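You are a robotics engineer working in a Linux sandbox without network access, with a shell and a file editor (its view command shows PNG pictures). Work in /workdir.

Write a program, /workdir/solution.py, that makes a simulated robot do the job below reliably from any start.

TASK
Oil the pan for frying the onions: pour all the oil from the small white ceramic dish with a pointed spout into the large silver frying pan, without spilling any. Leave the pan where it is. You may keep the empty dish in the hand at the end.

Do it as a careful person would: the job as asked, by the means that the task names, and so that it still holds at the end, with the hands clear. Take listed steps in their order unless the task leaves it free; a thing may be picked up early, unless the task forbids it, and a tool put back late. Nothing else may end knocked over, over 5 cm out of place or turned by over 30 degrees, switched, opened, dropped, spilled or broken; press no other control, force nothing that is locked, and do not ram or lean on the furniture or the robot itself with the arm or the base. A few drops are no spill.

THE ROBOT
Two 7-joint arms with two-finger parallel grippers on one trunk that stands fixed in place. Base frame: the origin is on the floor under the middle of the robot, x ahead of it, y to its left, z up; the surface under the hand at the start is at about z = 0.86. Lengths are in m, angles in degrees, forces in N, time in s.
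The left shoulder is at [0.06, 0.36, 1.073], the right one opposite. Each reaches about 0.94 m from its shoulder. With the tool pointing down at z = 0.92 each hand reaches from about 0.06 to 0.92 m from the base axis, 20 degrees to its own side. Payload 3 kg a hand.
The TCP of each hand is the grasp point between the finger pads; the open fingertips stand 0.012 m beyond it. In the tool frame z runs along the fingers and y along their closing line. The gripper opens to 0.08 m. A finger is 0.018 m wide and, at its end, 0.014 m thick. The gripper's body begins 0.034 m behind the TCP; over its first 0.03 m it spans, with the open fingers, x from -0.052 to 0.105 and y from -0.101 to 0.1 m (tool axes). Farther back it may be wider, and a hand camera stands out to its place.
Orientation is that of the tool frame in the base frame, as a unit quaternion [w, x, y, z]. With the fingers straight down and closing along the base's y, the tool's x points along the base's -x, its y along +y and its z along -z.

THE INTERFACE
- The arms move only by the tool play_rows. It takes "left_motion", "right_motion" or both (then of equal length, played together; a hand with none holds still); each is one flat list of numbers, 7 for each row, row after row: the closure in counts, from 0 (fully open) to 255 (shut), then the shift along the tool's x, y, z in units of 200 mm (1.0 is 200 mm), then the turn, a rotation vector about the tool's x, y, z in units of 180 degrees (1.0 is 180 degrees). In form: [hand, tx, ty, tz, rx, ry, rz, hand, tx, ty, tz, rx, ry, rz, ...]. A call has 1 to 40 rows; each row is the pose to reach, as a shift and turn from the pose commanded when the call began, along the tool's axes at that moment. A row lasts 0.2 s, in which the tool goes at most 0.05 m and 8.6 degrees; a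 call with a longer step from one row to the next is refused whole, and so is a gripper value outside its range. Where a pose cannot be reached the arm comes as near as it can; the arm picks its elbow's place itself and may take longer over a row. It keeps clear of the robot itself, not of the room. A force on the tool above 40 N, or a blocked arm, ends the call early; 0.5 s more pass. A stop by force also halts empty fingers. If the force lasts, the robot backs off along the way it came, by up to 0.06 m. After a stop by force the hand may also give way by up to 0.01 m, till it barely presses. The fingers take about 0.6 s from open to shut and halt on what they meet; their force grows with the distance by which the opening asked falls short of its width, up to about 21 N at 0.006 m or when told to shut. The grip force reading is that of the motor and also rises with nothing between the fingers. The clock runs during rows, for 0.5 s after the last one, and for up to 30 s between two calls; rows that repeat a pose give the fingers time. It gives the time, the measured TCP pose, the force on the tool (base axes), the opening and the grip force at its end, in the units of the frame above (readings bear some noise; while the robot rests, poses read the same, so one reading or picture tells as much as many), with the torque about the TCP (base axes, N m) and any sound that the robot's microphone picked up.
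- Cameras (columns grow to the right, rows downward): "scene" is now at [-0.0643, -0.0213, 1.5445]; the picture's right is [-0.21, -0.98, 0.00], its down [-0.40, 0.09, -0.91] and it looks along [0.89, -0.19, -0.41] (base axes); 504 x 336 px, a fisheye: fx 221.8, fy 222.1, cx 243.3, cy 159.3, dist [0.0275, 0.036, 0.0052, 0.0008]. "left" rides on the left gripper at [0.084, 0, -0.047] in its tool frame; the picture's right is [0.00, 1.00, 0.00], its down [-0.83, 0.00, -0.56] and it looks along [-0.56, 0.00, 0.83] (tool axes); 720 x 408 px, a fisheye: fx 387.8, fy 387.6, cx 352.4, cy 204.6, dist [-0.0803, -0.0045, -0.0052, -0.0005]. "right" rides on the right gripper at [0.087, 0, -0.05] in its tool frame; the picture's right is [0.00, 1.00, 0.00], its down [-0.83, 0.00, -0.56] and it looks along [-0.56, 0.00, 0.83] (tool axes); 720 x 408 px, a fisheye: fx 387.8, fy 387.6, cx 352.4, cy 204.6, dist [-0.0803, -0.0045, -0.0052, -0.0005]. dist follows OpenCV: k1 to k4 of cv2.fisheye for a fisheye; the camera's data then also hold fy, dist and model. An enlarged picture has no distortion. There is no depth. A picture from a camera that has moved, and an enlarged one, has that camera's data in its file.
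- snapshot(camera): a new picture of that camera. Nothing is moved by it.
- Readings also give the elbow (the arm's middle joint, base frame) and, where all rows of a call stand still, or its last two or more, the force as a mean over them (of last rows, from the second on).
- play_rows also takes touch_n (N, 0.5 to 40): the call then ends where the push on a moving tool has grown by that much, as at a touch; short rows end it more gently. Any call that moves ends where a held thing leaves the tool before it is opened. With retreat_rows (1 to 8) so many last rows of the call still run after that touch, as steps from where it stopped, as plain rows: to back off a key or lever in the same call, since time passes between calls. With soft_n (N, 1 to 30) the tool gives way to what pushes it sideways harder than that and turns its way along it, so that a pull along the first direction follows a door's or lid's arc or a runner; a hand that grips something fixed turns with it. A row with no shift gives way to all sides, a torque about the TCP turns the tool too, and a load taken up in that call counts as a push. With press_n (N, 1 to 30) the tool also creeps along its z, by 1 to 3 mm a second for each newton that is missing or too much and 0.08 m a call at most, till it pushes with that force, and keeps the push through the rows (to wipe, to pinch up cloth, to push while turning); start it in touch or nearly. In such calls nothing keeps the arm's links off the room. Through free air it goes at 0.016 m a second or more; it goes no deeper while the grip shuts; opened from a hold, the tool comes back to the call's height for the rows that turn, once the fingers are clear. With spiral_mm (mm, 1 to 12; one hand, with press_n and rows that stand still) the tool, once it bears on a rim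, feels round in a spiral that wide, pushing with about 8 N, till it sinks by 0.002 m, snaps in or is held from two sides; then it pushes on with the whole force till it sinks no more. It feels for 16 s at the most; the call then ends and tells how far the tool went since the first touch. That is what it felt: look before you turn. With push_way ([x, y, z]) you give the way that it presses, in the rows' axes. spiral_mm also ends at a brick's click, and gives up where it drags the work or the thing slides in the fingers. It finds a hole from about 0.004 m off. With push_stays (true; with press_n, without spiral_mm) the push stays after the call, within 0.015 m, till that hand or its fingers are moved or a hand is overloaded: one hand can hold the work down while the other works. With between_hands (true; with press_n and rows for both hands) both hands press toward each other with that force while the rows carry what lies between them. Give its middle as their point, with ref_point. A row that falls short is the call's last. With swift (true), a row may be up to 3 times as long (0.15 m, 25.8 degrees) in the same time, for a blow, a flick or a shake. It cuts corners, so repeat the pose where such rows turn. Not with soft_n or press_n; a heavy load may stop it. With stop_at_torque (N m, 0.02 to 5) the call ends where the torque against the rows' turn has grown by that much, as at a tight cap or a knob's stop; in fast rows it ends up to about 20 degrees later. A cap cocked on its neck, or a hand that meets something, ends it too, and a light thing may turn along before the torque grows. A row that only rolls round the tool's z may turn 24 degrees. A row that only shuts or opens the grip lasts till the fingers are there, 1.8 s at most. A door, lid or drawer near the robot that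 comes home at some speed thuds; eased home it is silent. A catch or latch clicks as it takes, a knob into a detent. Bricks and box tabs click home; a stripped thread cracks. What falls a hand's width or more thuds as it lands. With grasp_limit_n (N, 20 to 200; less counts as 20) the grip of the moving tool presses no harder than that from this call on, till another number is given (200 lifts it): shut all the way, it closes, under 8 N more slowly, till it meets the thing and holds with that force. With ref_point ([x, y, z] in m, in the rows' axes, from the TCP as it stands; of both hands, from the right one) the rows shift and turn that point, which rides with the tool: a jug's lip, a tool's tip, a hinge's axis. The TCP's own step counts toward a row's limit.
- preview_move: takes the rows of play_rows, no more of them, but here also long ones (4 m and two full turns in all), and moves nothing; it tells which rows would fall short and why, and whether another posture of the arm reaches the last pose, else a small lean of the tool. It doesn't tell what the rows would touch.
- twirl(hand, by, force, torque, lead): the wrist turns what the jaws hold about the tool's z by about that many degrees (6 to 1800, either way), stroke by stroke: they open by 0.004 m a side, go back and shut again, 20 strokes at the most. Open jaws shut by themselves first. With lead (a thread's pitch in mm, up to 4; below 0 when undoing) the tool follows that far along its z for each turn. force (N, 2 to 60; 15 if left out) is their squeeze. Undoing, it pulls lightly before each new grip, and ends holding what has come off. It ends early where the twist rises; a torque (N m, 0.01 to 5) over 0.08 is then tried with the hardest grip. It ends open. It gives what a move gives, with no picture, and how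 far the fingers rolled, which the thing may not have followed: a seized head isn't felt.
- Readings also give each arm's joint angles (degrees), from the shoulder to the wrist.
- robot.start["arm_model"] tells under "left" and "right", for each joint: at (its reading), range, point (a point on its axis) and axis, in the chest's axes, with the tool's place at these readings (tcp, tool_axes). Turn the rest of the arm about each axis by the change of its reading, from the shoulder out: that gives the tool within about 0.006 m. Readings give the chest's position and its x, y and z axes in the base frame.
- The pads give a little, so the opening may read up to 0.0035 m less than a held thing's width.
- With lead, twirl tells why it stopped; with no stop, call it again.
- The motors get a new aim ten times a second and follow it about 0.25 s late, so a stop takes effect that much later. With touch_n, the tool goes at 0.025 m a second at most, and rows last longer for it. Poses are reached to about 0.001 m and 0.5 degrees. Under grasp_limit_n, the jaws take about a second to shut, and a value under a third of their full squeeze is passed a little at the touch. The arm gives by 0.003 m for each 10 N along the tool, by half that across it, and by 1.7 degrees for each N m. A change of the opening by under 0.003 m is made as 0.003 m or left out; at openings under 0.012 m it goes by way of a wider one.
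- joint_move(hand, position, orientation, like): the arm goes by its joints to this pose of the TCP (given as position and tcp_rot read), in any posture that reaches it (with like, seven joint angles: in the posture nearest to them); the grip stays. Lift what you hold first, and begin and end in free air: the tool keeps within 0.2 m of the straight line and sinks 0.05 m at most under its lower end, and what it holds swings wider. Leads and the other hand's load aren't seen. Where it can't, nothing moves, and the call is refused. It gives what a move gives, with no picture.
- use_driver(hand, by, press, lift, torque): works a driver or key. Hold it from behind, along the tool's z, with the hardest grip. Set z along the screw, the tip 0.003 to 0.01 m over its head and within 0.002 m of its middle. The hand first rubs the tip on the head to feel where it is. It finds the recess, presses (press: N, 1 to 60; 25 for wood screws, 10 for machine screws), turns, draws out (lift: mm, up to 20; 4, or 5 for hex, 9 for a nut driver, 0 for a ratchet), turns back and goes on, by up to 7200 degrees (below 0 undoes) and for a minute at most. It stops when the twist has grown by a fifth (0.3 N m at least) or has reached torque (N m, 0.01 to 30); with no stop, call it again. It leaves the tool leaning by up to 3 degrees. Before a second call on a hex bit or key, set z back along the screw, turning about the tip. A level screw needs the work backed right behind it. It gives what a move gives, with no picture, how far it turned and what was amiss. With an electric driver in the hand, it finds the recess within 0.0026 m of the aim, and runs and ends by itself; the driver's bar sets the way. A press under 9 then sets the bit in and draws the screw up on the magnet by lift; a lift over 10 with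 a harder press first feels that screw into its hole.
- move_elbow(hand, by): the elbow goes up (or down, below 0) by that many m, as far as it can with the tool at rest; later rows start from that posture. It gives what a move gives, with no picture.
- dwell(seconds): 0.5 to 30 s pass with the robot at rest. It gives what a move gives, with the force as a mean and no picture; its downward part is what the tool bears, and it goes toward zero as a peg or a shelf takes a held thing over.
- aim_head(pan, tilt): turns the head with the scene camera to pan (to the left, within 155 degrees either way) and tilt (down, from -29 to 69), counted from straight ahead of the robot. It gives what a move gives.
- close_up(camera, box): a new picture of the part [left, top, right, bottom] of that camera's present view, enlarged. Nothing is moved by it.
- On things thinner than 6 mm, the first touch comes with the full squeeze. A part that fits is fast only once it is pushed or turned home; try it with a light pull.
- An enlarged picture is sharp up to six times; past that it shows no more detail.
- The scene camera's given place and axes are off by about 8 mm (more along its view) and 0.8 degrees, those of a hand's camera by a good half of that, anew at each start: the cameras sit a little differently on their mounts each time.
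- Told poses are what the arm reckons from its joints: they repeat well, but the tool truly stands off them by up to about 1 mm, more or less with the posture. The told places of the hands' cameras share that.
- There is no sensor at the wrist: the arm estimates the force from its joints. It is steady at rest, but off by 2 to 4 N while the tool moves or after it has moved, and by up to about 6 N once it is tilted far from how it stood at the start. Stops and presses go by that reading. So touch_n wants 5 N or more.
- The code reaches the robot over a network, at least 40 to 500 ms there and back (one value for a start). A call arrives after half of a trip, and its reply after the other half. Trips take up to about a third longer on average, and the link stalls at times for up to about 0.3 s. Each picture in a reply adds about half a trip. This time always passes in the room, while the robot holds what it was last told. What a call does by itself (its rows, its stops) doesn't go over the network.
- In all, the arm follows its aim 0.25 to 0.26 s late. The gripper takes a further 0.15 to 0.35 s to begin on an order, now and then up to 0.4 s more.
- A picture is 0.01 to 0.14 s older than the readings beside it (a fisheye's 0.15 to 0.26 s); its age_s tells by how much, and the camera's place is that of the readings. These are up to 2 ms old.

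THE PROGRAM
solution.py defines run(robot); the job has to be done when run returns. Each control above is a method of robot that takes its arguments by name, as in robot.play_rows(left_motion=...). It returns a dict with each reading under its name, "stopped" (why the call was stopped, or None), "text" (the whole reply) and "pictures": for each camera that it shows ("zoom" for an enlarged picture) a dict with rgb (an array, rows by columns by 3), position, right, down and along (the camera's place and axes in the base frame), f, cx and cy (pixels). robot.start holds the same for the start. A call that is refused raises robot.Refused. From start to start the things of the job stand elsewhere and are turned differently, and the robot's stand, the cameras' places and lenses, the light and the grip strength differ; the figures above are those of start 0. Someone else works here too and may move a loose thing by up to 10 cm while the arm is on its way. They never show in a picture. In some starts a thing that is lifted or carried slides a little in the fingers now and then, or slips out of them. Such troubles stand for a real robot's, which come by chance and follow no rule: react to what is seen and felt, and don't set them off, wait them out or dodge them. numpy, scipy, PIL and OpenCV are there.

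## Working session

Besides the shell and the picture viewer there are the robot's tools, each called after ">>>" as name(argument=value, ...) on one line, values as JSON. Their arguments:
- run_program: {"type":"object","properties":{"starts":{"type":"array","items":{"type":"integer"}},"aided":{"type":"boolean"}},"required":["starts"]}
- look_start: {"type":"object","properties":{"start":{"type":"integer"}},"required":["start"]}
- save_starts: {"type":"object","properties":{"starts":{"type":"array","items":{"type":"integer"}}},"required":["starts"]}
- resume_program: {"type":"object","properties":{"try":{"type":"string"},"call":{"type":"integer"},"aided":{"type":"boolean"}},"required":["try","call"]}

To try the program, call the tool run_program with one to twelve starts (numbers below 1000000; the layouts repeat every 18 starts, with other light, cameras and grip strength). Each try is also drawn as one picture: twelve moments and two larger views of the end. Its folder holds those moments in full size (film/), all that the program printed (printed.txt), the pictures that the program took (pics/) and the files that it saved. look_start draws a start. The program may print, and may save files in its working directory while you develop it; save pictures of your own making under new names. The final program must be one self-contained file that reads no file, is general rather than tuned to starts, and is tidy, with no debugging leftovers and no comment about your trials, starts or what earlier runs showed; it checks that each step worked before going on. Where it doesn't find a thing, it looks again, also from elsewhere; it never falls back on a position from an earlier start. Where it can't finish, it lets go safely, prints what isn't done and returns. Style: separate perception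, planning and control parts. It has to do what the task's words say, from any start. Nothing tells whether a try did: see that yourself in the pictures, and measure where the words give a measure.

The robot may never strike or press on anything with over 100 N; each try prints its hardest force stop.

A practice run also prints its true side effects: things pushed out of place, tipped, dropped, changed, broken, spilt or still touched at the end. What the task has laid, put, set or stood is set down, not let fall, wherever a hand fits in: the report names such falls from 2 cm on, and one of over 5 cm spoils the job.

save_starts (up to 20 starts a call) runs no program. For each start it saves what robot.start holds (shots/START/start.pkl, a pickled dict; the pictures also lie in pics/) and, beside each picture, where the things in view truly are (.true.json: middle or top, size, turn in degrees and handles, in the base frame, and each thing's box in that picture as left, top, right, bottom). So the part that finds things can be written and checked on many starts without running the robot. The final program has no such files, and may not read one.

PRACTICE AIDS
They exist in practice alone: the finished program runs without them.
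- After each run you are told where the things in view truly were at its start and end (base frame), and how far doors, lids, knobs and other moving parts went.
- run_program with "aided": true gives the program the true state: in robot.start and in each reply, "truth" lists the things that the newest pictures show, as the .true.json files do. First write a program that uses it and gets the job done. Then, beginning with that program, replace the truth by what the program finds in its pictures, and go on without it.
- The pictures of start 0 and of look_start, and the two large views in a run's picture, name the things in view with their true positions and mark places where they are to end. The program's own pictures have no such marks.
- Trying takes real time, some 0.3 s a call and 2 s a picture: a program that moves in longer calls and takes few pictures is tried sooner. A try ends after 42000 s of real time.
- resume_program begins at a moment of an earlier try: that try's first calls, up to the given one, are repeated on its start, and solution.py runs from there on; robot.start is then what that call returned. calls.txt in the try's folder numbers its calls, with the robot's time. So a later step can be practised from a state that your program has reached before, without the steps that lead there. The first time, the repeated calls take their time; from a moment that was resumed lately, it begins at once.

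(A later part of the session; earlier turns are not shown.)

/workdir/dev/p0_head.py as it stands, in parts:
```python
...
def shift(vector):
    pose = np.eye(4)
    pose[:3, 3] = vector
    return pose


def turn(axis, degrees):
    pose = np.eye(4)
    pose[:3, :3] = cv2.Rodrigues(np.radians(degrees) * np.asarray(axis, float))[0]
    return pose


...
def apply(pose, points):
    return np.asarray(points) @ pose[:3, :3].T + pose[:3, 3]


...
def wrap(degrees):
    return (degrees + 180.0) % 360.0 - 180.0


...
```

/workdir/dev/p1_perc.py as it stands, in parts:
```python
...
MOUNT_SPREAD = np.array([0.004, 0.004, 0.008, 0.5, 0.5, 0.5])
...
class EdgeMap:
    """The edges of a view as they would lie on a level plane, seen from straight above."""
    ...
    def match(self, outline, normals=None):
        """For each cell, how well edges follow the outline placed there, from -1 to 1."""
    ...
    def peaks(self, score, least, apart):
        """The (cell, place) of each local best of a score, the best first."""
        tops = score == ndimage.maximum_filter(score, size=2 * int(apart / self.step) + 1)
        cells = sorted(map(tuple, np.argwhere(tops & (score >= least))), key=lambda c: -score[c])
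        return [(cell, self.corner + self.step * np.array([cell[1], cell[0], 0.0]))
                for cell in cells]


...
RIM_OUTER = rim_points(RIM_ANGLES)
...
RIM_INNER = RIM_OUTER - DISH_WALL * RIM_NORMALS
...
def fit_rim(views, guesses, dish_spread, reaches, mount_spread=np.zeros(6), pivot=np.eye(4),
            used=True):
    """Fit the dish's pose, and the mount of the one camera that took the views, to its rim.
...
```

```bash
cd /workdir/dev && cat > m2.py <<'EOF'
import os
SC=eval(os.environ.get('SC','(0.96,1.0,1.04)')); RE=eval(os.environ.get('RE','(6,4,3)')); R1=eval(os.environ.get('R1','(6,4)')); TWO=int(os.environ.get('TWO',1))
RIM_YAWS=np.arange(0.,360.,6.)
def rim_scores(edge_map,scales):
    outline=(RIM_OUTER+RIM_INNER)/2
    return np.array([np.max([edge_map.match(apply(turn(Z,yaw),s*outline)) for s in scales],axis=0) for yaw in RIM_YAWS])
def measure2(views,place):
    maps=[EdgeMap(v,place,0.085,0.002) for v in views]; scores=[rim_scores(m,SC) for m in maps]
    by_yaw=sum(s.max(axis=(1,2)) for s in scores); best=by_yaw.argmax()
    other=np.where(np.abs(wrap(RIM_YAWS-RIM_YAWS[best]))>60,by_yaw,-9).argmax()
    fits=[]
    for k in (best,other):
        gs=[shift(m.peaks(s[k],-1,0.05)[0][1])@turn(Z,RIM_YAWS[k]) for m,s in zip(maps,scores)]
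        spread=[0.01,0.01,0.01,0.01,0.01,6.0]
        fine=[fit_rim([v],[g],spread,R1)[0] for v,g in zip(views,gs)]
        for G in ([fine,gs] if TWO else [fine]):
            G[-1][2,3]=place[2]
            fits.append(fit_rim(views,G,[0.01,0.01,0.001,1,1,6],RE,MOUNT_SPREAD))
    d,m,s=max(fits,key=lambda f:sum(f[2]))
    return d,m,min(s[1:])
EOF
for l in 0 1; do python3 t_meas.py $l m2.py; done; python3 t_meas.py 1.5 | grep -v None; python3 t_meas.py 1.5 m2.py | grep -v None
```

```text
level 0.0 n 58 / 58 err med/max 0.7 2.1 sup [0.79 0.81 0.81 0.82 0.82] med 0.9 t 2.5
level 1.0 n 58 / 58 err med/max 0.8 3.5 sup [0.54 0.57 0.58 0.59 0.64] med 0.86 t 2.4
    020_start118 [  3.52 163.79   0.58   2.52]
level 1.5 n 58 / 58 err med/max 0.9 3.7 sup [0.22 0.25 0.38 0.45 0.46] med 0.75 t 1.5
    019_start109 [3.72 3.05 0.22 1.61]
    020_start118 [1.62 8.34 0.54 1.62]
    020_start118 [  3.38 169.45   0.51   1.23]
    020_start118 [  3.57 169.25   0.46   1.37]
level 1.5 n 58 / 58 err med/max 0.9 3.4 sup [0.4  0.49 0.52 0.54 0.54] med 0.75 t 2.3
    012_start4 [  2.86 168.49   0.52   2.45]
    013_start10 [3.17 4.77 0.61 2.48]
    019_start115 [3.2  0.88 0.4  2.38]
    020_start118 [  3.36 163.59   0.55   2.6 ]
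```

```bash
cd /workdir && wc -l dev/p*.py && cat build.sh && cat dev/p0_head.py dev/p1_perc.py
```

```text
  111 dev/p0_head.py
  306 dev/p1_perc.py
  383 dev/p2_plan.py
  382 dev/p3_ctrl.py
   15 dev/peek.py
 1197 total
#!/bin/sh
cd /workdir
cat dev/p0_head.py dev/p1_perc.py dev/p2_plan.py dev/p3_ctrl.py > solution.py
[ "$1" = dbg ] && cat dev/dbg.py >> solution.py
python3 -m py_compile solution.py
"""Pour the oil from the small spouted dish into the frying pan.

The left hand pinches the dish by its side wall, carries it level to the pan and tips it
over its spout, low above the pan's bottom. The right hand and the head only watch.
Lengths are in m and angles in degrees; poses are 4 x 4 matrices in the base frame.
"""
from dataclasses import dataclass, field
from itertools import groupby, product

import cv2
import numpy as np
from scipy import ndimage
from scipy.spatial.transform import Rotation

# ----------------------------------------------------------------------------------------
# Shapes and geometry
# ----------------------------------------------------------------------------------------

X, Y, Z = np.eye(3)
WORKTOP_Z = 0.86
HOOD_Z = 1.52  # the underside of the hood over the hob

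# The dish's frame lies in the middle of its rim, with x toward the spout.
DISH_HEIGHT = 0.040
DISH_WALL = 0.0025
DISH_WALL_LEAN = 11.0
DISH_RIM = np.array([  # angle from the spout, outer radius
    (0, 0.0536), (10, 0.0482), (15, 0.0458), (20, 0.0440), (25, 0.0424), (30, 0.0413),
    (40, 0.0401), (90, 0.0398), (150, 0.0398), (160, 0.0406), (170, 0.0418), (180, 0.0435)])
DISH_SIDE = np.array([  # depth under the rim, outer radius
    (0.0, 0.040), (0.010, 0.038), (0.021, 0.0355), (0.029, 0.033), (0.035, 0.027),
    (0.040, 0.020)])
SPOUT = np.array([DISH_RIM[0, 1], 0.0, 0.0])

PAN_RADIUS = 0.146
PAN_RIM_Z = WORKTOP_Z + 0.061
PAN_FLOOR_RADIUS = 0.10
PAN_FLOOR_Z = WORKTOP_Z + 0.004
HANDLE_END = 0.35
HANDLE_WIDTH = 0.03
HANDLE_TOP_Z = WORKTOP_Z + 0.091

BOWL_RADII = np.arange(0.056, 0.105, 0.004)
BOWL_RIM_Z = WORKTOP_Z + 0.075


def shift(vector):
    pose = np.eye(4)
    pose[:3, 3] = vector
    return pose


def turn(axis, degrees):
    pose = np.eye(4)
    pose[:3, :3] = cv2.Rodrigues(np.radians(degrees) * np.asarray(axis, float))[0]
    return pose


def nudge(change):
    """The pose for a shift and a rotation vector (in degrees), six numbers in all."""
    return shift(change[:3]) @ turn(change[3:], 1.0)


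def rotation_vector(pose):
    return Rotation.from_matrix(pose[:3, :3]).as_rotvec(degrees=True)


def difference(first, second):
    """The distance and the angle between two poses."""
    step = np.linalg.inv(first) @ second
    return np.linalg.norm(step[:3, 3]), np.linalg.norm(rotation_vector(step))


def apply(pose, points):
    return np.asarray(points) @ pose[:3, :3].T + pose[:3, 3]


def heading(degrees):
    angle = np.radians(degrees)
    return np.stack([np.cos(angle), np.sin(angle), np.zeros_like(angle)], axis=-1)


def bearing(vector):
    return np.degrees(np.arctan2(vector[1], vector[0]))


def wrap(degrees):
    return (degrees + 180.0) % 360.0 - 180.0


def tilt_of(pose):
    return np.degrees(np.arccos(np.clip(pose[2, 2], -1.0, 1.0)))


def rim_points(angles):
    radii = np.interp(np.abs(wrap(np.asarray(angles, float))), *DISH_RIM.T)
    return radii[..., None] * heading(angles)


@dataclass
class Pan:
    middle: np.ndarray
    handle_bearing: float


@dataclass
class Bowl:
    middle: np.ndarray
    radius: float


# ----------------------------------------------------------------------------------------
# Perception
# ----------------------------------------------------------------------------------------

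# Log RGB to brightness, green against red, and yellow against blue.
OPPONENT = np.array([[1 / 3, 1 / 3, 1 / 3], [-2.0, 2.0, 0.0], [0.75, 0.75, -1.5]], np.float32)
OIL_COLOUR = np.array([-0.5, 0.0, 1.0])  # darker and yellower than the glaze
MOUNT_SPREAD = np.array([0.004, 0.004, 0.008, 0.5, 0.5, 0.5])


class View:
    """A picture with its camera; `mount` corrects how the camera sits, in its own axes."""

    def __init__(self, picture, mount=None):
        self.picture = picture
        self.mount = np.zeros(6) if mount is None else mount
        self.pose = shift(picture["position"])
        self.pose[:3, :3] = np.array([picture[axis] for axis in ("right", "down", "along")]).T
        rgb = np.asarray(picture["rgb"], np.float32)
        self.colours = np.log(cv2.GaussianBlur(rgb, (0, 0), 0.8) + 12.0) @ OPPONENT.T

    def project(self, points, mount=None):
        camera = self.pose @ nudge(self.mount if mount is None else mount)
        x, y, z = np.moveaxis((points - camera[:3, 3]) @ camera[:3, :3], -1, 0)
        picture = self.picture
        radius = np.maximum(np.hypot(x, y), 1e-9)
        angle = np.minimum(np.arctan2(radius, z), 1.5)
        if picture.get("model") == "fisheye":
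            spread = angle * np.polyval([*picture["dist"][::-1], 1.0], angle ** 2)
        else:
            spread = np.tan(angle)
        scale = spread / radius
        return np.stack([picture["cx"] + picture["f"] * x * scale,
                         picture["cy"] + picture.get("fy", picture["f"]) * y * scale], axis=-1)

    def contains(self, pixels):
        rows, columns = self.colours.shape[:2]
        return np.all((pixels > 2) & (pixels < [columns - 3, rows - 3]), axis=-1)

    def sample(self, pixels, image=None):
        grid = pixels.reshape(-1, pixels.shape[-2], 2).astype(np.float32)
        values = cv2.remap(self.colours if image is None else image, grid, None,
                           cv2.INTER_LINEAR, borderMode=cv2.BORDER_REPLICATE)
        return values.reshape(*pixels.shape[:-1], -1)


def edge_directions(colours):
    """Edges as complex numbers: twice the gradient's angle, with a length from 0 to 1."""
    along_rows, along_columns = np.gradient(colours, axis=(0, 1))
    tensor = ((along_columns + 1j * along_rows) ** 2).sum(axis=-1)
    strength = np.abs(tensor)
    grain = np.median(strength[strength > 0]) if strength.any() else 1.0
    return (tensor / (strength + 8.0 * grain + 2e-5)).astype(np.complex64)


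def normals_of(outline):
    """Unit normals of a closed plane outline, pointing out of an anticlockwise one."""
    tangents = np.roll(outline, -1, axis=-2) - np.roll(outline, 1, axis=-2)
    normals = np.stack([tangents[..., 1], -tangents[..., 0]], axis=-1)
    return normals / np.maximum(np.linalg.norm(normals, axis=-1, keepdims=True), 1e-12)


class EdgeMap:
    """The edges of a view as they would lie on a level plane, seen from straight above."""

    def __init__(self, view, middle, half_size, step):
        self.step = step
        self.corner = np.asarray(middle, float) - [half_size, half_size, 0.0]
        ticks = np.arange(0.0, 2 * half_size, step)
        grid = self.corner + ticks[None, :, None] * X + ticks[:, None, None] * Y
        pixels = view.project(grid)
        pixels_per_cell = np.median(np.linalg.norm(np.diff(pixels, axis=1), axis=-1))
        softened = cv2.GaussianBlur(view.colours, (0, 0), max(0.4 * pixels_per_cell, 0.3))
        seen = view.contains(pixels)
        colours = cv2.GaussianBlur(view.sample(pixels, softened), (0, 0), 0.7) * seen[..., None]
        self.edges = edge_directions(colours) * ndimage.binary_erosion(seen, iterations=2)

    def match(self, outline, normals=None):
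        """For each cell, how well edges follow the outline placed there, from -1 to 1."""
        normals = normals_of(outline[:, :2]) if normals is None else normals
        cells = np.rint(outline[:, :2] / self.step).astype(int)
        reach = np.abs(cells).max()
        kernel = np.zeros((2 * reach + 1, 2 * reach + 1), np.complex64)
        np.add.at(kernel, (cells[:, 1] + reach, cells[:, 0] + reach),
                  (normals[:, 0] + 1j * normals[:, 1]) ** 2 / len(outline))
        return sum(cv2.filter2D(np.ascontiguousarray(part(self.edges)), -1,
                                np.ascontiguousarray(part(kernel)), borderType=cv2.BORDER_CONSTANT)
                   for part in (np.real, np.imag))

    def peaks(self, score, least, apart):
        """The (cell, place) of each local best of a score, the best first."""
        tops = score == ndimage.maximum_filter(score, size=2 * int(apart / self.step) + 1)
        cells = sorted(map(tuple, np.argwhere(tops & (score >= least))), key=lambda c: -score[c])
        return [(cell, self.corner + self.step * np.array([cell[1], cell[0], 0.0]))
                for cell in cells]


def circle(radius, count=120):
    return radius * heading(np.linspace(0.0, 360.0, count, endpoint=False))


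RIM_ANGLES = np.arange(1.5, 360.0, 3.0)
RIM_OUTER = rim_points(RIM_ANGLES)
RIM_NORMALS = np.c_[normals_of(RIM_OUTER[:, :2]), np.zeros(len(RIM_OUTER))]
RIM_INNER = RIM_OUTER - DISH_WALL * RIM_NORMALS
WALL_NORMALS = RIM_NORMALS - np.tan(np.radians(DISH_WALL_LEAN)) * Z
RIM_UNIT = 0.0004  # the rim is sought in steps of this length, or of a pixel if that is more


def spot_dishes(view, near, reach, least, scales=(1.0,)):
    """Rough poses of rims with a spout, level with a place and near it, the likeliest first."""
    edge_map = EdgeMap(view, near, reach + 0.06, 0.002)
    yaws = np.arange(0.0, 360.0, 6.0)
    outline = (RIM_OUTER + RIM_INNER) / 2
    scores = np.array([np.max([edge_map.match(apply(turn(Z, yaw), scale * outline))
                               for scale in scales], axis=0) for yaw in yaws])
    clutter = cv2.blur(np.abs(edge_map.edges), (70, 70))
    dishes = []
    for cell, place in edge_map.peaks(scores.max(axis=0) - 0.5 * clutter, least, 0.03):
        by_yaw = scores[:, cell[0], cell[1]]
        if by_yaw.max() - np.median(by_yaw) > 0.05:
            dishes.append(shift(place) @ turn(Z, yaws[by_yaw.argmax()]))
    return dishes


def rim_edges(view, dish, mount, reach):
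    """Where the rim is seen within `reach` of where it should be.

    Gives, for each rim point, the pixel, the normal and a weight from 0 to 1. Of the rim's two
    edges, the one that hides what lies behind it counts most; the other is a faint crease.
    """
    outer = view.project(apply(dish, RIM_OUTER), mount)
    inner = view.project(apply(dish, RIM_INNER), mount)
    sights = apply(np.linalg.inv(dish), view.pose[:3, 3]) - RIM_OUTER
    distances = np.linalg.norm(sights, axis=1)
    outside_seen = np.clip(0.5 + 4.0 * (sights * WALL_NORMALS).sum(axis=1) / distances, 0.0, 1.0)
    units = np.maximum(RIM_UNIT * view.picture["f"] / distances, 1.0)[:, None]
    normals = normals_of(outer)
    offsets = np.arange(-reach - 1.0, reach + 1.01, 0.5)

    def steepness(pixels):
        across = pixels[:, None] + offsets[:, None] * (units * normals)[:, None]
        along = (np.roll(pixels, -1, axis=0) - np.roll(pixels, 1, axis=0))[:, None] / 2
        colours = np.mean([view.sample(across + part * along)
                           for part in np.linspace(-0.4, 0.4, 5)], axis=0)
        slopes = ndimage.uniform_filter1d(colours[:, 4:] - colours[:, :-4], 3, axis=0, mode="wrap")
        return np.sqrt(np.linalg.norm(slopes, axis=-1))

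    inner_share = (0.25 + 0.5 * outside_seen)[:, None]
    response = (1.0 - inner_share) * steepness(outer) + inner_share * steepness(inner)
    found = offsets[2:-2][response.argmax(axis=1)]
    contrast = response.max(axis=1) / (response.min(axis=1) + 0.012)
    weights = np.clip(contrast - 1.0, 0.0, 1.0) * view.contains(outer)
    return outer + found[:, None] * units * normals, normals / units, weights


def fit_rim(views, guesses, dish_spread, reaches, mount_spread=np.zeros(6), pivot=np.eye(4),
            used=True):
    """Fit the dish's pose, and the mount of the one camera that took the views, to its rim.

    Each view has its own first guess. The spreads say how far pose and mount may be off, the
    pose in the axes of `pivot`, a frame on the dish.
    Gives the pose, the mount and, for each view, the share of the rim that lies on an edge.
    """
    dish, mount = guesses[-1], views[-1].mount
    spread = np.r_[dish_spread, mount_spread]

    def unpack(state):
        change = state * spread
        return dish @ pivot @ nudge(change[:6]) @ np.linalg.inv(pivot), mount + change[6:]

    def misses(state, edges):
        pose, camera = unpack(state)
        rim = apply(pose, RIM_OUTER)
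        return np.concatenate([((view.project(rim, camera) - pixels) * normals).sum(axis=1)
                               for view, (pixels, normals, _) in zip(views, edges)])

    state = np.zeros(12)
    edges = [rim_edges(view, guess, mount, reaches[0]) for view, guess in zip(views, guesses)]
    for reach, next_reach in zip(reaches, (*reaches[1:], 6.0)):
        trust = np.concatenate([weights * used for _, _, weights in edges])
        for tolerance in (2 * reach, reach / 2, reach / 4, reach / 6):
            miss = misses(state, edges)
            slopes = np.array([misses(state + 1e-3 * unit, edges) - miss for unit in np.eye(12)])
            slopes /= 1e-3
            weighted = slopes * 0.1 * trust / (1.0 + (miss / max(tolerance, 0.7)) ** 2)
            state -= np.linalg.solve(weighted @ slopes.T + np.eye(12), weighted @ miss + state)
        edges = [rim_edges(view, *unpack(state), next_reach) for view in views]
    on_edge = (np.abs(misses(state, edges)) < 1.6).reshape(len(views), -1)
    support = [(hits * weights * used).sum() / max((weights * used).sum(), 30.0)
               for hits, (_, _, weights) in zip(on_edge, edges)]
    return (*unpack(state), support)


def measure_dish(views, guesses):
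    """The standing dish's pose and the camera's mount, from views that face different ways.

    Also gives how well the rim is seen in the views after the first, distant one.
    """
    rim_z = guesses[-1][2, 3]
    spread = [0.01, 0.01, 0.01, 0.01, 0.01, 6.0]
    guesses = [fit_rim([view], [guess], spread, (6, 4))[0] for view, guess in zip(views, guesses)]
    guesses[-1][2, 3] = rim_z
    spread[2:5] = 0.001, 1.0, 1.0
    dish, mount, support = fit_rim(views, guesses, spread, (6, 4, 3), MOUNT_SPREAD)
    return dish, mount, min(support[1:])


def refine_dish(views, dish):
    """As `measure_dish`, with one more view; that one is rated low if the dish has moved."""
    spread = [0.003, 0.003, 0.0005, 0.01, 0.01, 3.0]
    seen, mount, support = fit_rim(views[-1:], [dish], spread, (8, 5, 3))
    if difference(seen, dish)[0] > 0.005:
        return dish, mount, 0.0
    dish, mount, support = fit_rim(views, [dish] * len(views), spread, (8, 5, 3), MOUNT_SPREAD / 2)
    return dish, mount, support[-1]


def track_in_hand(view, dish, grasp):
    """Find the held dish again, given its last pose and the tool's pose in its frame.

    Its wall stays between the pads, where it can slide, sink, swing and twist a little.
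    Gives its pose and the share of its rim that was seen there.
    """
    used = np.abs(wrap(RIM_ANGLES - bearing(grasp[:3, 3]))) > 25.0
    edges = edge_directions(cv2.GaussianBlur(view.colours, (0, 0), 2.0))
    edges = np.dstack([edges.real, edges.imag])
    tool_in_dish = np.linalg.inv(grasp)
    sinks = np.array([shift(sink * Z) for sink in np.arange(-0.003, 0.0151, 0.0015)])
    swings = np.array([turn(Y, swing) for swing in np.arange(-20.0, 20.1, 2.0)])
    twists = np.array([turn(Z, twist) for twist in np.arange(-8.0, 8.1, 4.0)])
    slides = np.array([turn(Z, slide) for slide in np.arange(-10.0, 10.1, 5.0)])
    guesses = (dish @ grasp @ sinks[:, None, None, None] @ swings[:, None, None] @ twists[:, None]
               @ tool_in_dish @ slides).reshape(-1, 4, 4)
    scores = 0.0
    for outline in (RIM_OUTER[::2], RIM_INNER[::2]):
        pixels = view.project(outline @ guesses[:, :3, :3].mT + guesses[:, None, :3, 3])
        normals = normals_of(pixels) @ [1.0, 1.0j]
        agreement = np.real(view.sample(pixels, edges) @ [1.0, 1.0j] * normals.conj() ** 2)
        scores = scores + (agreement * view.contains(pixels) * used[::2]).sum(axis=1)
    spread = [0.002, 0.0004, 0.002, 1.0, 3.0, 3.0]
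    fits = [fit_rim([view], [guess], spread, (6, 4, 3), pivot=grasp, used=used)
            for guess in (dish, guesses[scores.argmax()])]
    pose, _, support = max(fits, key=lambda fit: fit[2][0])
    return pose, support[0]


def oil_edge(view, dish):
    """How plainly the edge of a level pool of oil shows on the dish's wall, at any depth."""
    depths = np.arange(0.016, 0.0321, 0.0005)[:, None]
    ways = heading(RIM_ANGLES)
    slopes = ways @ dish[2, :3] / dish[2, 2]

    def on_wall(levels, inset):
        radii = DISH_SIDE[1, 1]
        for _ in range(3):
            radii = np.interp(levels + radii * slopes, *DISH_SIDE.T) - DISH_WALL - inset
        return radii[..., None] * ways - (levels + radii * slopes)[..., None] * Z

    wall, oil = on_wall(depths - 0.002, 0.0), on_wall(depths, 0.003)
    camera = apply(np.linalg.inv(dish), (view.pose @ nudge(view.mount))[:3, 3])
    at_rim = oil + (camera - oil) * oil[..., 2:] / (oil[..., 2:] - camera[2])
    wall, oil = view.project(apply(dish, wall)), view.project(apply(dish, oil))
    seen = view.contains(wall) & (np.linalg.norm(at_rim, axis=-1) < 0.9 * DISH_SIDE[0, 1])
    steps = (view.sample(oil) - view.sample(wall)) @ OIL_COLOUR
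    return max((np.median(step[where]) for step, where in zip(steps, seen) if where.sum() > 10),
               default=0.0)


def spot_pan(view, near, reach):
    """The middle of the pan's rim within reach of a place, or None."""
    edge_map = EdgeMap(view, [*near[:2], PAN_RIM_Z], reach + PAN_RADIUS, 0.004)
    score = np.max([edge_map.match(circle(PAN_RADIUS + extra))
                    for extra in (-0.004, 0.0, 0.004)], axis=0)
    peaks = edge_map.peaks(score, 0.4, PAN_RADIUS)
    return peaks[0][1] if peaks else None


def handle_bearing(views, pan_middle):
    """The way that the pan's handle points: that of two long edges a handle's width apart."""
    bearings = np.arange(0.0, 360.0, 1.0)
    lengths = np.linspace(PAN_RADIUS + 0.02, HANDLE_END - 0.02, 30)
    score = np.zeros(len(bearings))
    for view in views:
        edge_map = EdgeMap(view, [*pan_middle[:2], HANDLE_TOP_Z - 0.015], HANDLE_END + 0.03, 0.003)
        across = np.arange(-0.033, 0.0331, 0.003)
        ahead, aside = heading(bearings), heading(bearings + 90.0)
        points = (pan_middle + lengths[:, None, None, None] * ahead
                  + across[:, None, None] * aside)
        cells = np.rint((points - edge_map.corner) / edge_map.step).astype(int)
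        sides = np.real(edge_map.edges[cells[..., 1], cells[..., 0]]
                        * np.exp(-2j * np.radians(bearings + 90.0))).mean(axis=0)
        apart = round(HANDLE_WIDTH / 0.003)
        sides = ndimage.maximum_filter1d(sides, 3, axis=0)
        score += np.minimum(sides[apart:], sides[:-apart]).max(axis=0)
    return bearings[ndimage.uniform_filter1d(score, 5, mode="wrap").argmax()]


def spot_bowls(view, near, reach):
    """Other bowls on the worktop, which the hand has to keep clear of."""
    edge_map = EdgeMap(view, [*near[:2], BOWL_RIM_Z], reach + BOWL_RADII[-1], 0.003)
    scores = np.array([edge_map.match(circle(radius)) for radius in BOWL_RADII])
    return [Bowl(place, BOWL_RADII[scores[:, cell[0], cell[1]].argmax()])
            for cell, place in edge_map.peaks(scores.max(axis=0), 0.42, BOWL_RADII[0])]
```

```bash
cd /workdir && cat dev/m2.py dev/t_meas.py; cat dev/dbg.py
```

```text
import os
SC=eval(os.environ.get('SC','(0.96,1.0,1.04)')); RE=eval(os.environ.get('RE','(6,4,3)')); R1=eval(os.environ.get('R1','(6,4)')); TWO=int(os.environ.get('TWO',1))
RIM_YAWS=np.arange(0.,360.,6.)
def rim_scores(edge_map,scales):
    outline=(RIM_OUTER+RIM_INNER)/2
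    return np.array([np.max([edge_map.match(apply(turn(Z,yaw),s*outline)) for s in scales],axis=0) for yaw in RIM_YAWS])
def measure2(views,place):
    maps=[EdgeMap(v,place,0.085,0.002) for v in views]; scores=[rim_scores(m,SC) for m in maps]
    by_yaw=sum(s.max(axis=(1,2)) for s in scores); best=by_yaw.argmax()
    other=np.where(np.abs(wrap(RIM_YAWS-RIM_YAWS[best]))>60,by_yaw,-9).argmax()
    fits=[]
    for k in (best,other):
        gs=[shift(m.peaks(s[k],-1,0.05)[0][1])@turn(Z,RIM_YAWS[k]) for m,s in zip(maps,scores)]
        spread=[0.01,0.01,0.01,0.01,0.01,6.0]
        fine=[fit_rim([v],[g],spread,R1)[0] for v,g in zip(views,gs)]
        for G in ([fine,gs] if TWO else [fine]):
            G[-1][2,3]=place[2]
            fits.append(fit_rim(views,G,[0.01,0.01,0.001,1,1,6],RE,MOUNT_SPREAD))
    d,m,s=max(fits,key=lambda f:sum(f[2]))
    return d,m,min(s[1:])
from lib import *
import time
from multiprocessing import Pool
if len(sys.argv)>2: exec(open(sys.argv[2]).read())
S=pickle.load(open('/tmp/set.pkl','rb')); level=float(sys.argv[1])
def degrade(p,rng):
    if not level: return p
    a=cv2.GaussianBlur(np.asarray(p['rgb'],np.float32),(0,0),0.6*level+.01); m=a.mean()
    a=(a-m)*(1-.25*level)+m*(1-.2*level)+rng.normal(0,3*level,a.shape)
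    return dict(p,rgb=np.clip(a,0,255).astype(np.uint8))
def one(i):
    cv2.setNumThreads(1)
    name,vs,d=S[i]; rng=np.random.default_rng(i); views=[View(degrade(p,rng),m) for p,m in vs]; t0=time.time()
    g=spot_dishes(views[0],d[:3,3],0.1,0.28)
    if not g: return name,None
    place=g[0][:3,3]
    if 'measure2' in globals(): r=measure2(views,place)
    else:
        gs=[g[0]]+[(spot_dishes(v,place,0.03,0.3,(0.94,1.0,1.06)) or [g[0]])[0] for v in views[1:]]
        r=measure_dish(views,gs)
    return name,(difference(r[0],d)[0]*1e3,abs(yaw_between(r[0],d)),r[2],time.time()-t0)
with Pool(4) as p: R=p.map(one,range(len(S)))
A=np.array([r for n,r in R if r]); print('level',level,'n',len(A),'/',len(R),'err med/max',np.median(A[:,0]).round(1),A[:,0].max().round(1),'sup',np.sort(A[:,2])[:5],'med',np.median(A[:,2]).round(2),'t',A[:,3].mean().round(1))
for n,r in R:
    if not r or r[0]>3 or r[1]>6: print('   ',n,r and np.array(r))


# ---- development wrapper ----
import pickle as _pk
np.set_printoptions(precision=3,suppress=True,linewidth=200)
_LOG=[]; _T={}
def _say(*a): print(*a,file=_F,flush=True)
class _Spy:
    def __init__(s,r): s.r=r; s.start=r.start; s.Refused=r.Refused; s.n=0
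    def __getattr__(s,name):
        def call(**kw):
            rep=getattr(s.r,name)(**kw); s.n+=1; _T['n']=s.n
            for t in rep.get('truth',[]) or []: _T[t['name']]=t
            if name=='play_rows':
                h='left' if 'left_motion' in kw else 'right'
                _say(f"#{s.n} t={rep['t']} {h} rows={len(kw[h+'_motion'])//7} p={rep[h+'_position']} w={rep[h+'_grip_width']} q={np.round(rep[h+'_joint angles']).astype(int)} {rep['stopped'] or ''}",[l for l in rep['text'].split('\n') if ':' not in l or 'sound' in l or 'heard' in l] or '')
            elif name=='preview_move': _say(rep)
            return rep
        return call
def _err(d):
    t=_T.get('oil dish')
    if not t: return ''
    c=apply(d,[0.005,0,-0.02]); return f"err {(c-t['centre'])*1e3} yaw {wrap(bearing(d[:,0])-t['yaw']):.0f} tilt {tilt_of(d):.0f}/{t['tilt']}"
def _wrap(name,show):
    f=globals()[name]
    def g(*a,**k):
        r=f(*a,**k); _say('   ',name,show(r,a))
        def strip(x): return ('view',x.picture,x.mount) if isinstance(x,View) else [strip(y) for y in x] if isinstance(x,list) else x
        if name in('measure_dish','refine_dish','track_in_hand','oil_edge','spot_dishes','spot_pan','spot_bowls'): _LOG.append((name,_T.get('n'),[strip(x) for x in a],r if name!='spot_bowls' else None,dict(_T)))
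        return r
    globals()[name]=g
_wrap('measure_dish',lambda r,a:f"{r[0][:3,3]} {bearing(r[0][:,0]):.0f} sup {r[2]:.2f} mount {r[1][:3]*1e3} {r[1][3:]} {_err(r[0])}")
_wrap('refine_dish',lambda r,a:f"sup {r[2]:.2f} moved {np.array(difference(r[0],a[1]))*[1e3,1]} mount {r[1][:3]*1e3} {_err(r[0])}")
_wrap('track_in_hand',lambda r,a:f"sup {r[1]:.2f} moved {np.array(difference(r[0],a[1]))*[1e3,1]} depth {-(np.linalg.inv(r[0])@a[1]@a[2])[2,3]*1e3:.1f} tilt {tilt_of(r[0]):.0f} {_err(r[0])}")
_wrap('spot_dishes',lambda r,a:[(d[:2,3],round(bearing(d[:,0]))) for d in r])
_wrap('spot_pan',lambda r,a:r)
_wrap('handle_bearing',lambda r,a:r)
_wrap('oil_edge',lambda r,a:r)
_wrap('spot_bowls',lambda r,a:' '.join(f'{b.middle[:2]}/{b.radius:.3f}' for b in r))
_wrap('plan_pinch',lambda r,a:r and f'{r.cost:.1f} at {bearing(r.closing[:,3]):.0f} tilt {180-tilt_of(r.closing):.0f}')
_run=run
def run(robot):
    global _F
    _F=open('dbg.txt','w')
    try: _run(_Spy(robot))
    finally: _pk.dump(_LOG,open('log.pkl','wb'))
```

```bash
cd /workdir && cat dev/p2_plan.py
```

```text
# ----------------------------------------------------------------------------------------
# Planning
# ----------------------------------------------------------------------------------------

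TOOL_DOWN = turn(Y, 180.0)
CAMERA_IN_TOOL = np.array([0.084, 0.0, -0.047])
CAMERA_SLANT = 34.2

GRASP_DEPTH = 0.006      # of the TCP under the rim: the inner finger stays out of the oil
GRASP_ANGLES = (90.0, 105.0, 75.0, 120.0, 60.0, 135.0)  # round the rim, from the spout
# A cost, a lean away from the spout, which keeps the wrist higher during the pour, and a lean
# with the wall. An upright hand needs less room, but tips the dish a little as it takes it.
GRASP_LEANS = ((0.0, 10.0, DISH_WALL_LEAN), (1.5, 3.0, DISH_WALL_LEAN), (2.5, -5.0, DISH_WALL_LEAN),
               (3.5, 10.0, 0.0), (5.0, 0.0, 0.0))
HOVER = 0.09
LAST_LOOK = 0.032
CLEAR_Z = WORKTOP_Z + 0.12

CARRY_GAP = 0.035        # under the dish's foot, which takes it over cutlery
SAFETY_GAP = 0.018
LEAST_GAP = 0.005
LINK_RADIUS = 0.06
HOOD_REACH = 0.25        # from the pan's middle
HALT_RADII = (0.10, 0.26)  # from the pan's middle: before sinking into it, before rising to it
TURN_ON_THE_WAY = 60.0
POUR_BEARINGS = (-100.0, -85.0, -115.0, -70.0, -130.0, -150.0)  # from the line shoulder to pan
POUR_OFFSETS = (0.0, 0.025, 0.05)                               # toward the shoulder
POUR_FALL = 0.035        # a longer fall makes the oil splash
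READY_TILT = 15.0
POUR_TILT = 100.0
POUR_STEP = 6.0          # a slower tilt breaks the stream into drops

DISH_POINTS = np.vstack(
    [rim_points(np.arange(0.0, 360.0, 20.0))]
    + [circle(radius, 12) - depth * Z for depth, radius in DISH_SIDE[2:]])
HAND_POINTS = np.vstack(
    [[(x, y, z) for x in (-0.025, 0.025) for y in (-0.101, -0.07, 0.07, 0.101)
      for z in (-0.034, -0.07, -0.12)]]
    + [[(x, y, z) for x in (-0.052, 0.06, 0.105) for y in (-0.03, 0.03) for z in (-0.034, -0.075)]]
    + [circle(0.055, 12) - back * Z for back in (0.10, 0.13, 0.16, 0.20, 0.26)])


@dataclass
class Scene:
    pan: Pan
    bowls: list = field(default_factory=list)

    def height(self, points):
        """The top of what stands under each point, with flanks that allow for error."""
        offset = points[..., :2] - self.pan.middle[:2]
        top = np.interp(
            self.from_pan(points),
            [PAN_FLOOR_RADIUS - 0.005, PAN_RADIUS - 0.015, PAN_RADIUS + 0.015, PAN_RADIUS + 0.04],
            [PAN_FLOOR_Z, PAN_RIM_Z, PAN_RIM_Z, WORKTOP_Z])
        way = heading(self.pan.handle_bearing)[:2]
        along = np.clip(offset @ way, PAN_RADIUS, HANDLE_END)
        aside = np.linalg.norm(offset - along[..., None] * way, axis=-1)
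        ridge = np.interp(along, [PAN_RADIUS, HANDLE_END - 0.1], [PAN_RIM_Z, HANDLE_TOP_Z])
        top = np.maximum(top, ridge - 3.0 * np.maximum(aside - HANDLE_WIDTH, 0.0))
        for bowl in self.bowls:
            outside = np.linalg.norm(points[..., :2] - bowl.middle[:2], axis=-1) - bowl.radius
            top = np.maximum(top, WORKTOP_Z + bowl.radius - 6.0 * np.maximum(outside - 0.008, 0.0))
        return top

    def gap(self, points):
        return (points[..., 2] - self.height(points)).min()

    def from_pan(self, points):
        return np.linalg.norm(points[..., :2] - self.pan.middle[:2], axis=-1)

    def standing(self, place, yaw):
        """The pose of the dish when it stands at a place, on the worktop or in the pan."""
        floor = PAN_FLOOR_Z if self.from_pan(place) < PAN_RADIUS else WORKTOP_Z
        return shift([*place[:2], floor + DISH_HEIGHT]) @ turn(Z, yaw)


class Kinematics:
    """One arm. Like the robot, it follows a path with the least motion of its joints."""

    def __init__(self, start, hand):
        model = start["arm_model"][hand]
        chest = shift(start["chest position"])
        chest[:3, :3] = np.array(start["chest axes"]).T
        self.home = np.array(model["at"])
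        self.low, self.high = np.array(model["range"]).T
        self.points = apply(chest, model["point"])
        self.axes = np.array(model["axis"]) @ chest[:3, :3].T
        tool = shift(model["tcp"])
        tool[:3, :3] = np.array(model["tool_axes"]).T
        self.tool = chest @ tool
        self.shoulder = self.points[0]
        self.side = np.sign(self.shoulder[1])  # bearings are given for the left arm, and mirrored

    def chain(self, joints):
        """The tool's pose, and a point and the axis of each joint."""
        moved, points, axes = np.eye(4), [], []
        for point, axis, angle in zip(self.points, self.axes, joints - self.home):
            points.append(moved[:3, :3] @ point + moved[:3, 3])
            axes.append(moved[:3, :3] @ axis)
            link = turn(axis, angle)
            link[:3, 3] = point - link[:3, :3] @ point
            moved = moved @ link
        return moved @ self.tool, np.array(points), np.array(axes)

    def solve(self, joints, target):
        """The nearby joint angles that reach the target, and their chain; None if none do."""
        for _ in range(8):
            tool, points, axes = self.chain(joints)
            twist = cv2.Rodrigues(target[:3, :3] @ tool[:3, :3].T)[0].ravel()
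            error = np.r_[target[:3, 3] - tool[:3, 3], 0.2 * twist]
            if np.linalg.norm(error) < 0.001:
                return joints, points, axes
            slopes = np.vstack([np.cross(axes, tool[:3, 3] - points).T, 0.2 * axes.T])
            step = slopes.T @ np.linalg.solve(slopes @ slopes.T + 1e-4 * np.eye(6), error)
            joints = np.clip(joints + np.clip(np.degrees(step), -20.0, 20.0), self.low, self.high)
        return None

    def spare(self, joints):
        """The degrees left to the nearest limit; a straight elbow counts as one."""
        return min(*(joints - self.low), *(self.high - joints), joints[3] - 35.0)

    def follow(self, joints, path, scene):
        """The last joint angles and a cost of following the tool path; None if it fails.

        An arm that starts too near a limit may leave it.
        """
        track, middles = [np.array(joints, float)], []
        for target in path:
            solved = self.solve(track[-1], target)
            if solved is None:
                return None
            angles, points, axes = solved
            track.append(angles)
            middles += [points[5] + side * axes[5] for side in (-0.07, 0.0, 0.07)]
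            middles += [points[3], (points[3] + points[5]) / 2]
        middles = np.array(middles)
        spare = min(self.spare(angles) for angles in track[1:])
        under_hood = middles[scene.from_pan(middles) < HOOD_REACH]
        gap = min([scene.gap(middles), *(HOOD_Z - under_hood[:, 2])]) - LINK_RADIUS
        if spare < min(1.0, self.spare(track[0]) - 2.0) or gap < LEAST_GAP:
            return None
        fastest = np.abs(np.diff(track, axis=0)).max()
        cost = (max(20.0 - spare, 0.0) / 10.0) ** 2 + max(fastest - 12.0, 0.0) / 4.0
        return track[-1], cost + max(0.03 - gap, 0.0) / 0.02 + 0.02 * len(path)


def eased(rows):
    """Fractions from 0 to 1 that start and end gently; no step is over 1 / rows."""
    count = max(int(np.ceil(rows)), 1) + 3
    speeds = np.minimum(np.minimum(np.arange(1, count + 1), np.arange(count, 0, -1)), 4)
    return np.cumsum(speeds) / speeds.sum()


def yaw_between(start, end):
    return wrap(bearing(end[:3, 0]) - bearing(start[:3, 0]))


def glide(start, end, yaw=None, step=0.04, step_turn=7.5):
    """Poses along a straight line, turning by `yaw` about the vertical on the way."""
    yaw = yaw_between(start, end) if yaw is None else yaw
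    lean = rotation_vector(start.T @ turn(Z, -yaw) @ end)
    travel = end[:3, 3] - start[:3, 3]
    rows = max(np.linalg.norm(travel) / step, np.hypot(yaw, np.linalg.norm(lean)) / step_turn)
    path = []
    for part in eased(rows):
        pose = turn(Z, part * yaw) @ start @ turn(lean, part)
        pose[:3, 3] = start[:3, 3] + part * travel
        path.append(pose)
    return path


def short_steps(start, path):
    """The path with poses put in wherever a step is longer than one row may be."""
    poses = []
    for before, after in zip([start] + path, path):
        step = np.linalg.inv(before) @ after
        change = np.r_[step[:3, 3], rotation_vector(step)]
        count = int(max(np.linalg.norm(change[:3]) / 0.047, np.linalg.norm(change[3:]) / 8.3)) + 1
        poses += [before @ nudge(change * part / count) for part in range(1, count + 1)]
    return poses


def both_ways(yaw):
    """The short and the long way round to the same bearing."""
    return wrap(yaw), wrap(yaw) - np.copysign(360.0, wrap(yaw))


def easiest(arm, joints, paths, scene, grasp=np.eye(4)):
    """Of several paths, the one that the arm follows best, or None if it follows none."""
    results = [(arm.follow(joints, [pose @ grasp for pose in path], scene), path) for path in paths]
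    costs = [(followed[1], path) for followed, path in results if followed]
    return min(costs, key=lambda entry: entry[0])[1] if costs else None


def looking_at(target, way, slant, distance):
    """The tool pose whose camera faces the target along a bearing, slanted from the vertical."""
    tool = turn(Z, way) @ turn(Y, CAMERA_SLANT - slant) @ TOOL_DOWN
    sight = np.sin(np.radians(slant)) * heading(way) - np.cos(np.radians(slant)) * Z
    return shift(target - distance * sight - tool[:3, :3] @ CAMERA_IN_TOOL) @ tool


def plan_view(arm, joints, tool, target, viewpoints, scene):
    """A tool path to the first of the viewpoints onto a target that the arm reaches, or None."""
    outward = bearing(target - arm.shoulder)
    for way, slant, distance in viewpoints:
        goal = looking_at(target, outward + arm.side * way, slant, distance)
        paths = [glide(tool, goal, yaw) for yaw in both_ways(yaw_between(tool, goal))]
        path = easiest(arm, joints, paths, scene)
        if path:
            return path
    return None


def wall_grasp(side, angle, lean, wall_lean):
    """The tool's pose in the dish's frame for a pinch this many degrees from the spout."""
    radius = np.linalg.norm(rim_points(angle)) - DISH_WALL / 2
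    radius -= GRASP_DEPTH * np.tan(np.radians(DISH_WALL_LEAN))
    return (turn(Z, side * (angle - 90.0)) @ shift([0.0, side * radius, -GRASP_DEPTH])
            @ turn(X, -side * wall_lean) @ turn(Y, -lean) @ TOOL_DOWN)


def rise_needed(dish, grasp, scene):
    """By how much a pose of the held dish must rise for dish and hand to clear everything."""
    return SAFETY_GAP - scene.gap(apply(dish, np.vstack([DISH_POINTS, apply(grasp, HAND_POINTS)])))


def raised(dishes, grasp, scene, least, climb):
    """The poses, each lifted just clear, with no more than `climb` from one to the next."""
    rises = np.array([max(rise_needed(dish, grasp, scene), least) for dish in dishes])
    rows_apart = np.abs(np.subtract.outer(*[np.arange(len(dishes))] * 2))
    rises = (rises - climb * rows_apart).max(axis=1)
    return [shift(rise * Z) @ dish for rise, dish in zip(rises, dishes)]


def carry_path(dish, place, yaw, grasp, scene):
    """Poses of the level dish, low over things, to above a place while it turns by `yaw`."""
    start = scene.standing(dish[:3, 3], bearing(dish[:3, 0]))
    end = scene.standing(place, bearing(dish[:3, 0]) + yaw)
    way = [start] + glide(start, end, yaw, step=0.028, step_turn=7.0)
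    return raised(way, grasp, scene, CARRY_GAP, 0.015)


def tilted(spot, yaw, tilt):
    """The dish with its spout at pouring height over a spot, tipped toward a bearing."""
    return (shift([*spot[:2], PAN_FLOOR_Z + POUR_FALL]) @ turn(Z, yaw) @ turn(Y, tilt)
            @ shift(-SPOUT))


def sweep_path(dish, spot, grasp, scene):
    """Poses of the dish: one steady sweep over its spout, till it is past upright."""
    yaw = bearing(dish[:3, 1]) - 90.0
    tilts = np.linspace(READY_TILT, POUR_TILT, round((POUR_TILT - READY_TILT) / POUR_STEP) + 1)
    return raised([tilted(spot, yaw, tilt) for tilt in tilts], grasp, scene, 0.0, 0.015)


def lowering_path(dish, spot, grasp, scene):
    """Poses of the dish: to where the sweep begins, low in the pan but with the oil still in."""
    ready = sweep_path(dish, spot, grasp, scene)[0]
    way = glide(dish, ready, yaw=0.0, step=0.025, step_turn=POUR_STEP)
    return raised(way[:-1], grasp, scene, 0.0, 0.025) + [ready]


def pour_spots(arm, scene):
    """Spots in the pan, from its middle toward the arm, each with a cost."""
    to_pan = bearing(scene.pan.middle - arm.shoulder)
    return [(offset / 0.025, scene.pan.middle - offset * heading(to_pan))
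            for offset in POUR_OFFSETS]


def plan_righting(arm, joints, dish, grasp, scene):
    """Poses of the dish: level again, over the pan's near side and as high as is easy."""
    _, place = pour_spots(arm, scene)[-1]
    for foot_z in (PAN_RIM_Z + 0.04, PAN_RIM_Z + 0.01, PAN_FLOOR_Z + CARRY_GAP):
        level = shift([*place[:2], foot_z + DISH_HEIGHT]) @ turn(Z, bearing(dish[:3, 1]) - 90.0)
        path = raised(glide(dish, level, yaw=0.0, step=0.025), grasp, scene, 0.0, 0.015)
        if arm.follow(joints, [pose @ grasp for pose in path], scene):
            break
    return path


def plan_return(arm, joints, dish, home, grasp, scene):
    """Poses that carry the dish back to above where it stood, or None."""
    paths = [carry_path(dish, home[:3, 3], yaw, grasp, scene)
             for yaw in both_ways(yaw_between(dish, home))]
    return easiest(arm, joints, paths, scene, grasp)


def room_for_hand(dish, grasp, scene):
    """The gap under the hand if the dish stood right below where it is."""
    standing = scene.standing(dish[:3, 3], bearing(dish[:3, 0]))
    return scene.gap(apply(standing @ grasp, HAND_POINTS))


def plan_stand_in_pan(arm, joints, dish, grasp, scene):
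    """Poses that carry the dish over a near place in the pan with room for the hand, or None."""
    paths = [carry_path(dish, place, 0.0, grasp, scene)
             for place in scene.pan.middle + circle(0.045, 24)]
    paths.sort(key=lambda path: 0.05 * difference(dish, path[-1])[0]
               - min(room_for_hand(path[-1], grasp, scene), 0.025))
    for path in paths:
        leaving = shift(0.05 * Z) @ path[-1]
        if arm.follow(joints, [pose @ grasp for pose in path + [leaving]], scene):
            return path
    return None


@dataclass
class Transport:
    """The dish's way into the pan, in legs with a halt after each, and the spot to pour on."""
    cost: float
    legs: list
    spot: np.ndarray


def legs_of(turning, carrying, scene):
    """A lift, a turn on the spot if there is one, and the carry, cut where it nears the pan."""
    zones = groupby(carrying, lambda pose: np.digitize(scene.from_pan(pose[:3, 3]), HALT_RADII))
    legs = ([turning] if turning else []) + [list(poses) for _, poses in zones]
    return [legs[0][:1]] + legs


def plan_transport(arm, joints, dish, grasp, scene, to_beat=np.inf):
    """The best way to the pan that the arm can follow to the end of the pour, or None."""
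    to_pan = bearing(scene.pan.middle - arm.shoulder)
    arm_swing = to_pan - bearing(dish[:3, 3] - arm.shoulder)
    roll_sense = np.sign(arm.chain(joints)[2][-1, 2])
    best = None
    for spot_cost, spot in pour_spots(arm, scene):
        for rank, pour_bearing in enumerate(to_pan + arm.side * np.array(POUR_BEARINGS)):
            sweep = sweep_path(turn(Z, pour_bearing), spot, grasp, scene)
            fall = np.mean([apply(pose, SPOUT)[2] for pose in sweep[3:-2]]) - PAN_FLOOR_Z
            cost = spot_cost + 0.1 * rank + (fall - POUR_FALL) / 0.008
            if to_beat < cost + 1.5:
                continue
            yaw = min(both_ways(pour_bearing - bearing(dish[:3, 0])), key=lambda way: abs(
                joints[-1] + roll_sense * (way - arm_swing) - (arm.low[-1] + arm.high[-1]) / 2))
            place = spot - SPOUT[0] * heading(pour_bearing)
            for first in {0.0, yaw - np.clip(yaw, -TURN_ON_THE_WAY, TURN_ON_THE_WAY)}:
                turning = carry_path(dish, dish[:3, 3], first, grasp, scene) if first else []
                carrying = carry_path(dish @ turn(Z, first), place, yaw - first, grasp, scene)
                way = turning + carrying + lowering_path(carrying[-1], spot, grasp, scene) + sweep
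                followed = arm.follow(joints, [pose @ grasp for pose in way], scene)
                total = cost + followed[1] + 0.03 * len(carrying) if followed else np.inf
                if total < to_beat:
                    best, to_beat = Transport(total, legs_of(turning, carrying, scene), spot), total
    return best


@dataclass
class Pinch:
    """A way to take the dish: the tool's pose in its frame on closing, and once it hangs."""
    cost: float
    closing: np.ndarray
    holding: np.ndarray
    approach: list


def plan_pinch(arm, joints, tool, dish, scene):
    """The best pinch that leads on to a whole pour, or None."""
    candidates = []
    for (lean_cost, lean, wall_lean), (rank, angle), side in product(
            GRASP_LEANS, enumerate(GRASP_ANGLES), (-1, 1)):
        closing = wall_grasp(side, angle, lean, wall_lean)
        gap = room_for_hand(dish, closing, scene)
        if gap > LEAST_GAP:
            cost = lean_cost + 0.4 * rank + max(0.03 - gap, 0.0) / 0.015
            candidates.append((cost, closing, wall_grasp(side, angle, lean, DISH_WALL_LEAN)))
    best, to_beat = None, np.inf
    for cost, closing, holding in sorted(candidates, key=lambda candidate: candidate[0]):
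        if to_beat < cost + 2.5:
            break
        hover = dish @ closing @ shift(-HOVER * Z)
        for yaw in both_ways(yaw_between(tool, hover)):
            approach = glide(tool, hover, yaw)
            reached = arm.follow(joints, approach + glide(hover, dish @ closing), scene)
            transport = reached and plan_transport(
                arm, reached[0], dish, holding, scene, to_beat - cost - reached[1])
            if transport:
                to_beat = cost + reached[1] + transport.cost
                best = Pinch(to_beat, closing, holding, approach)
    return best
```

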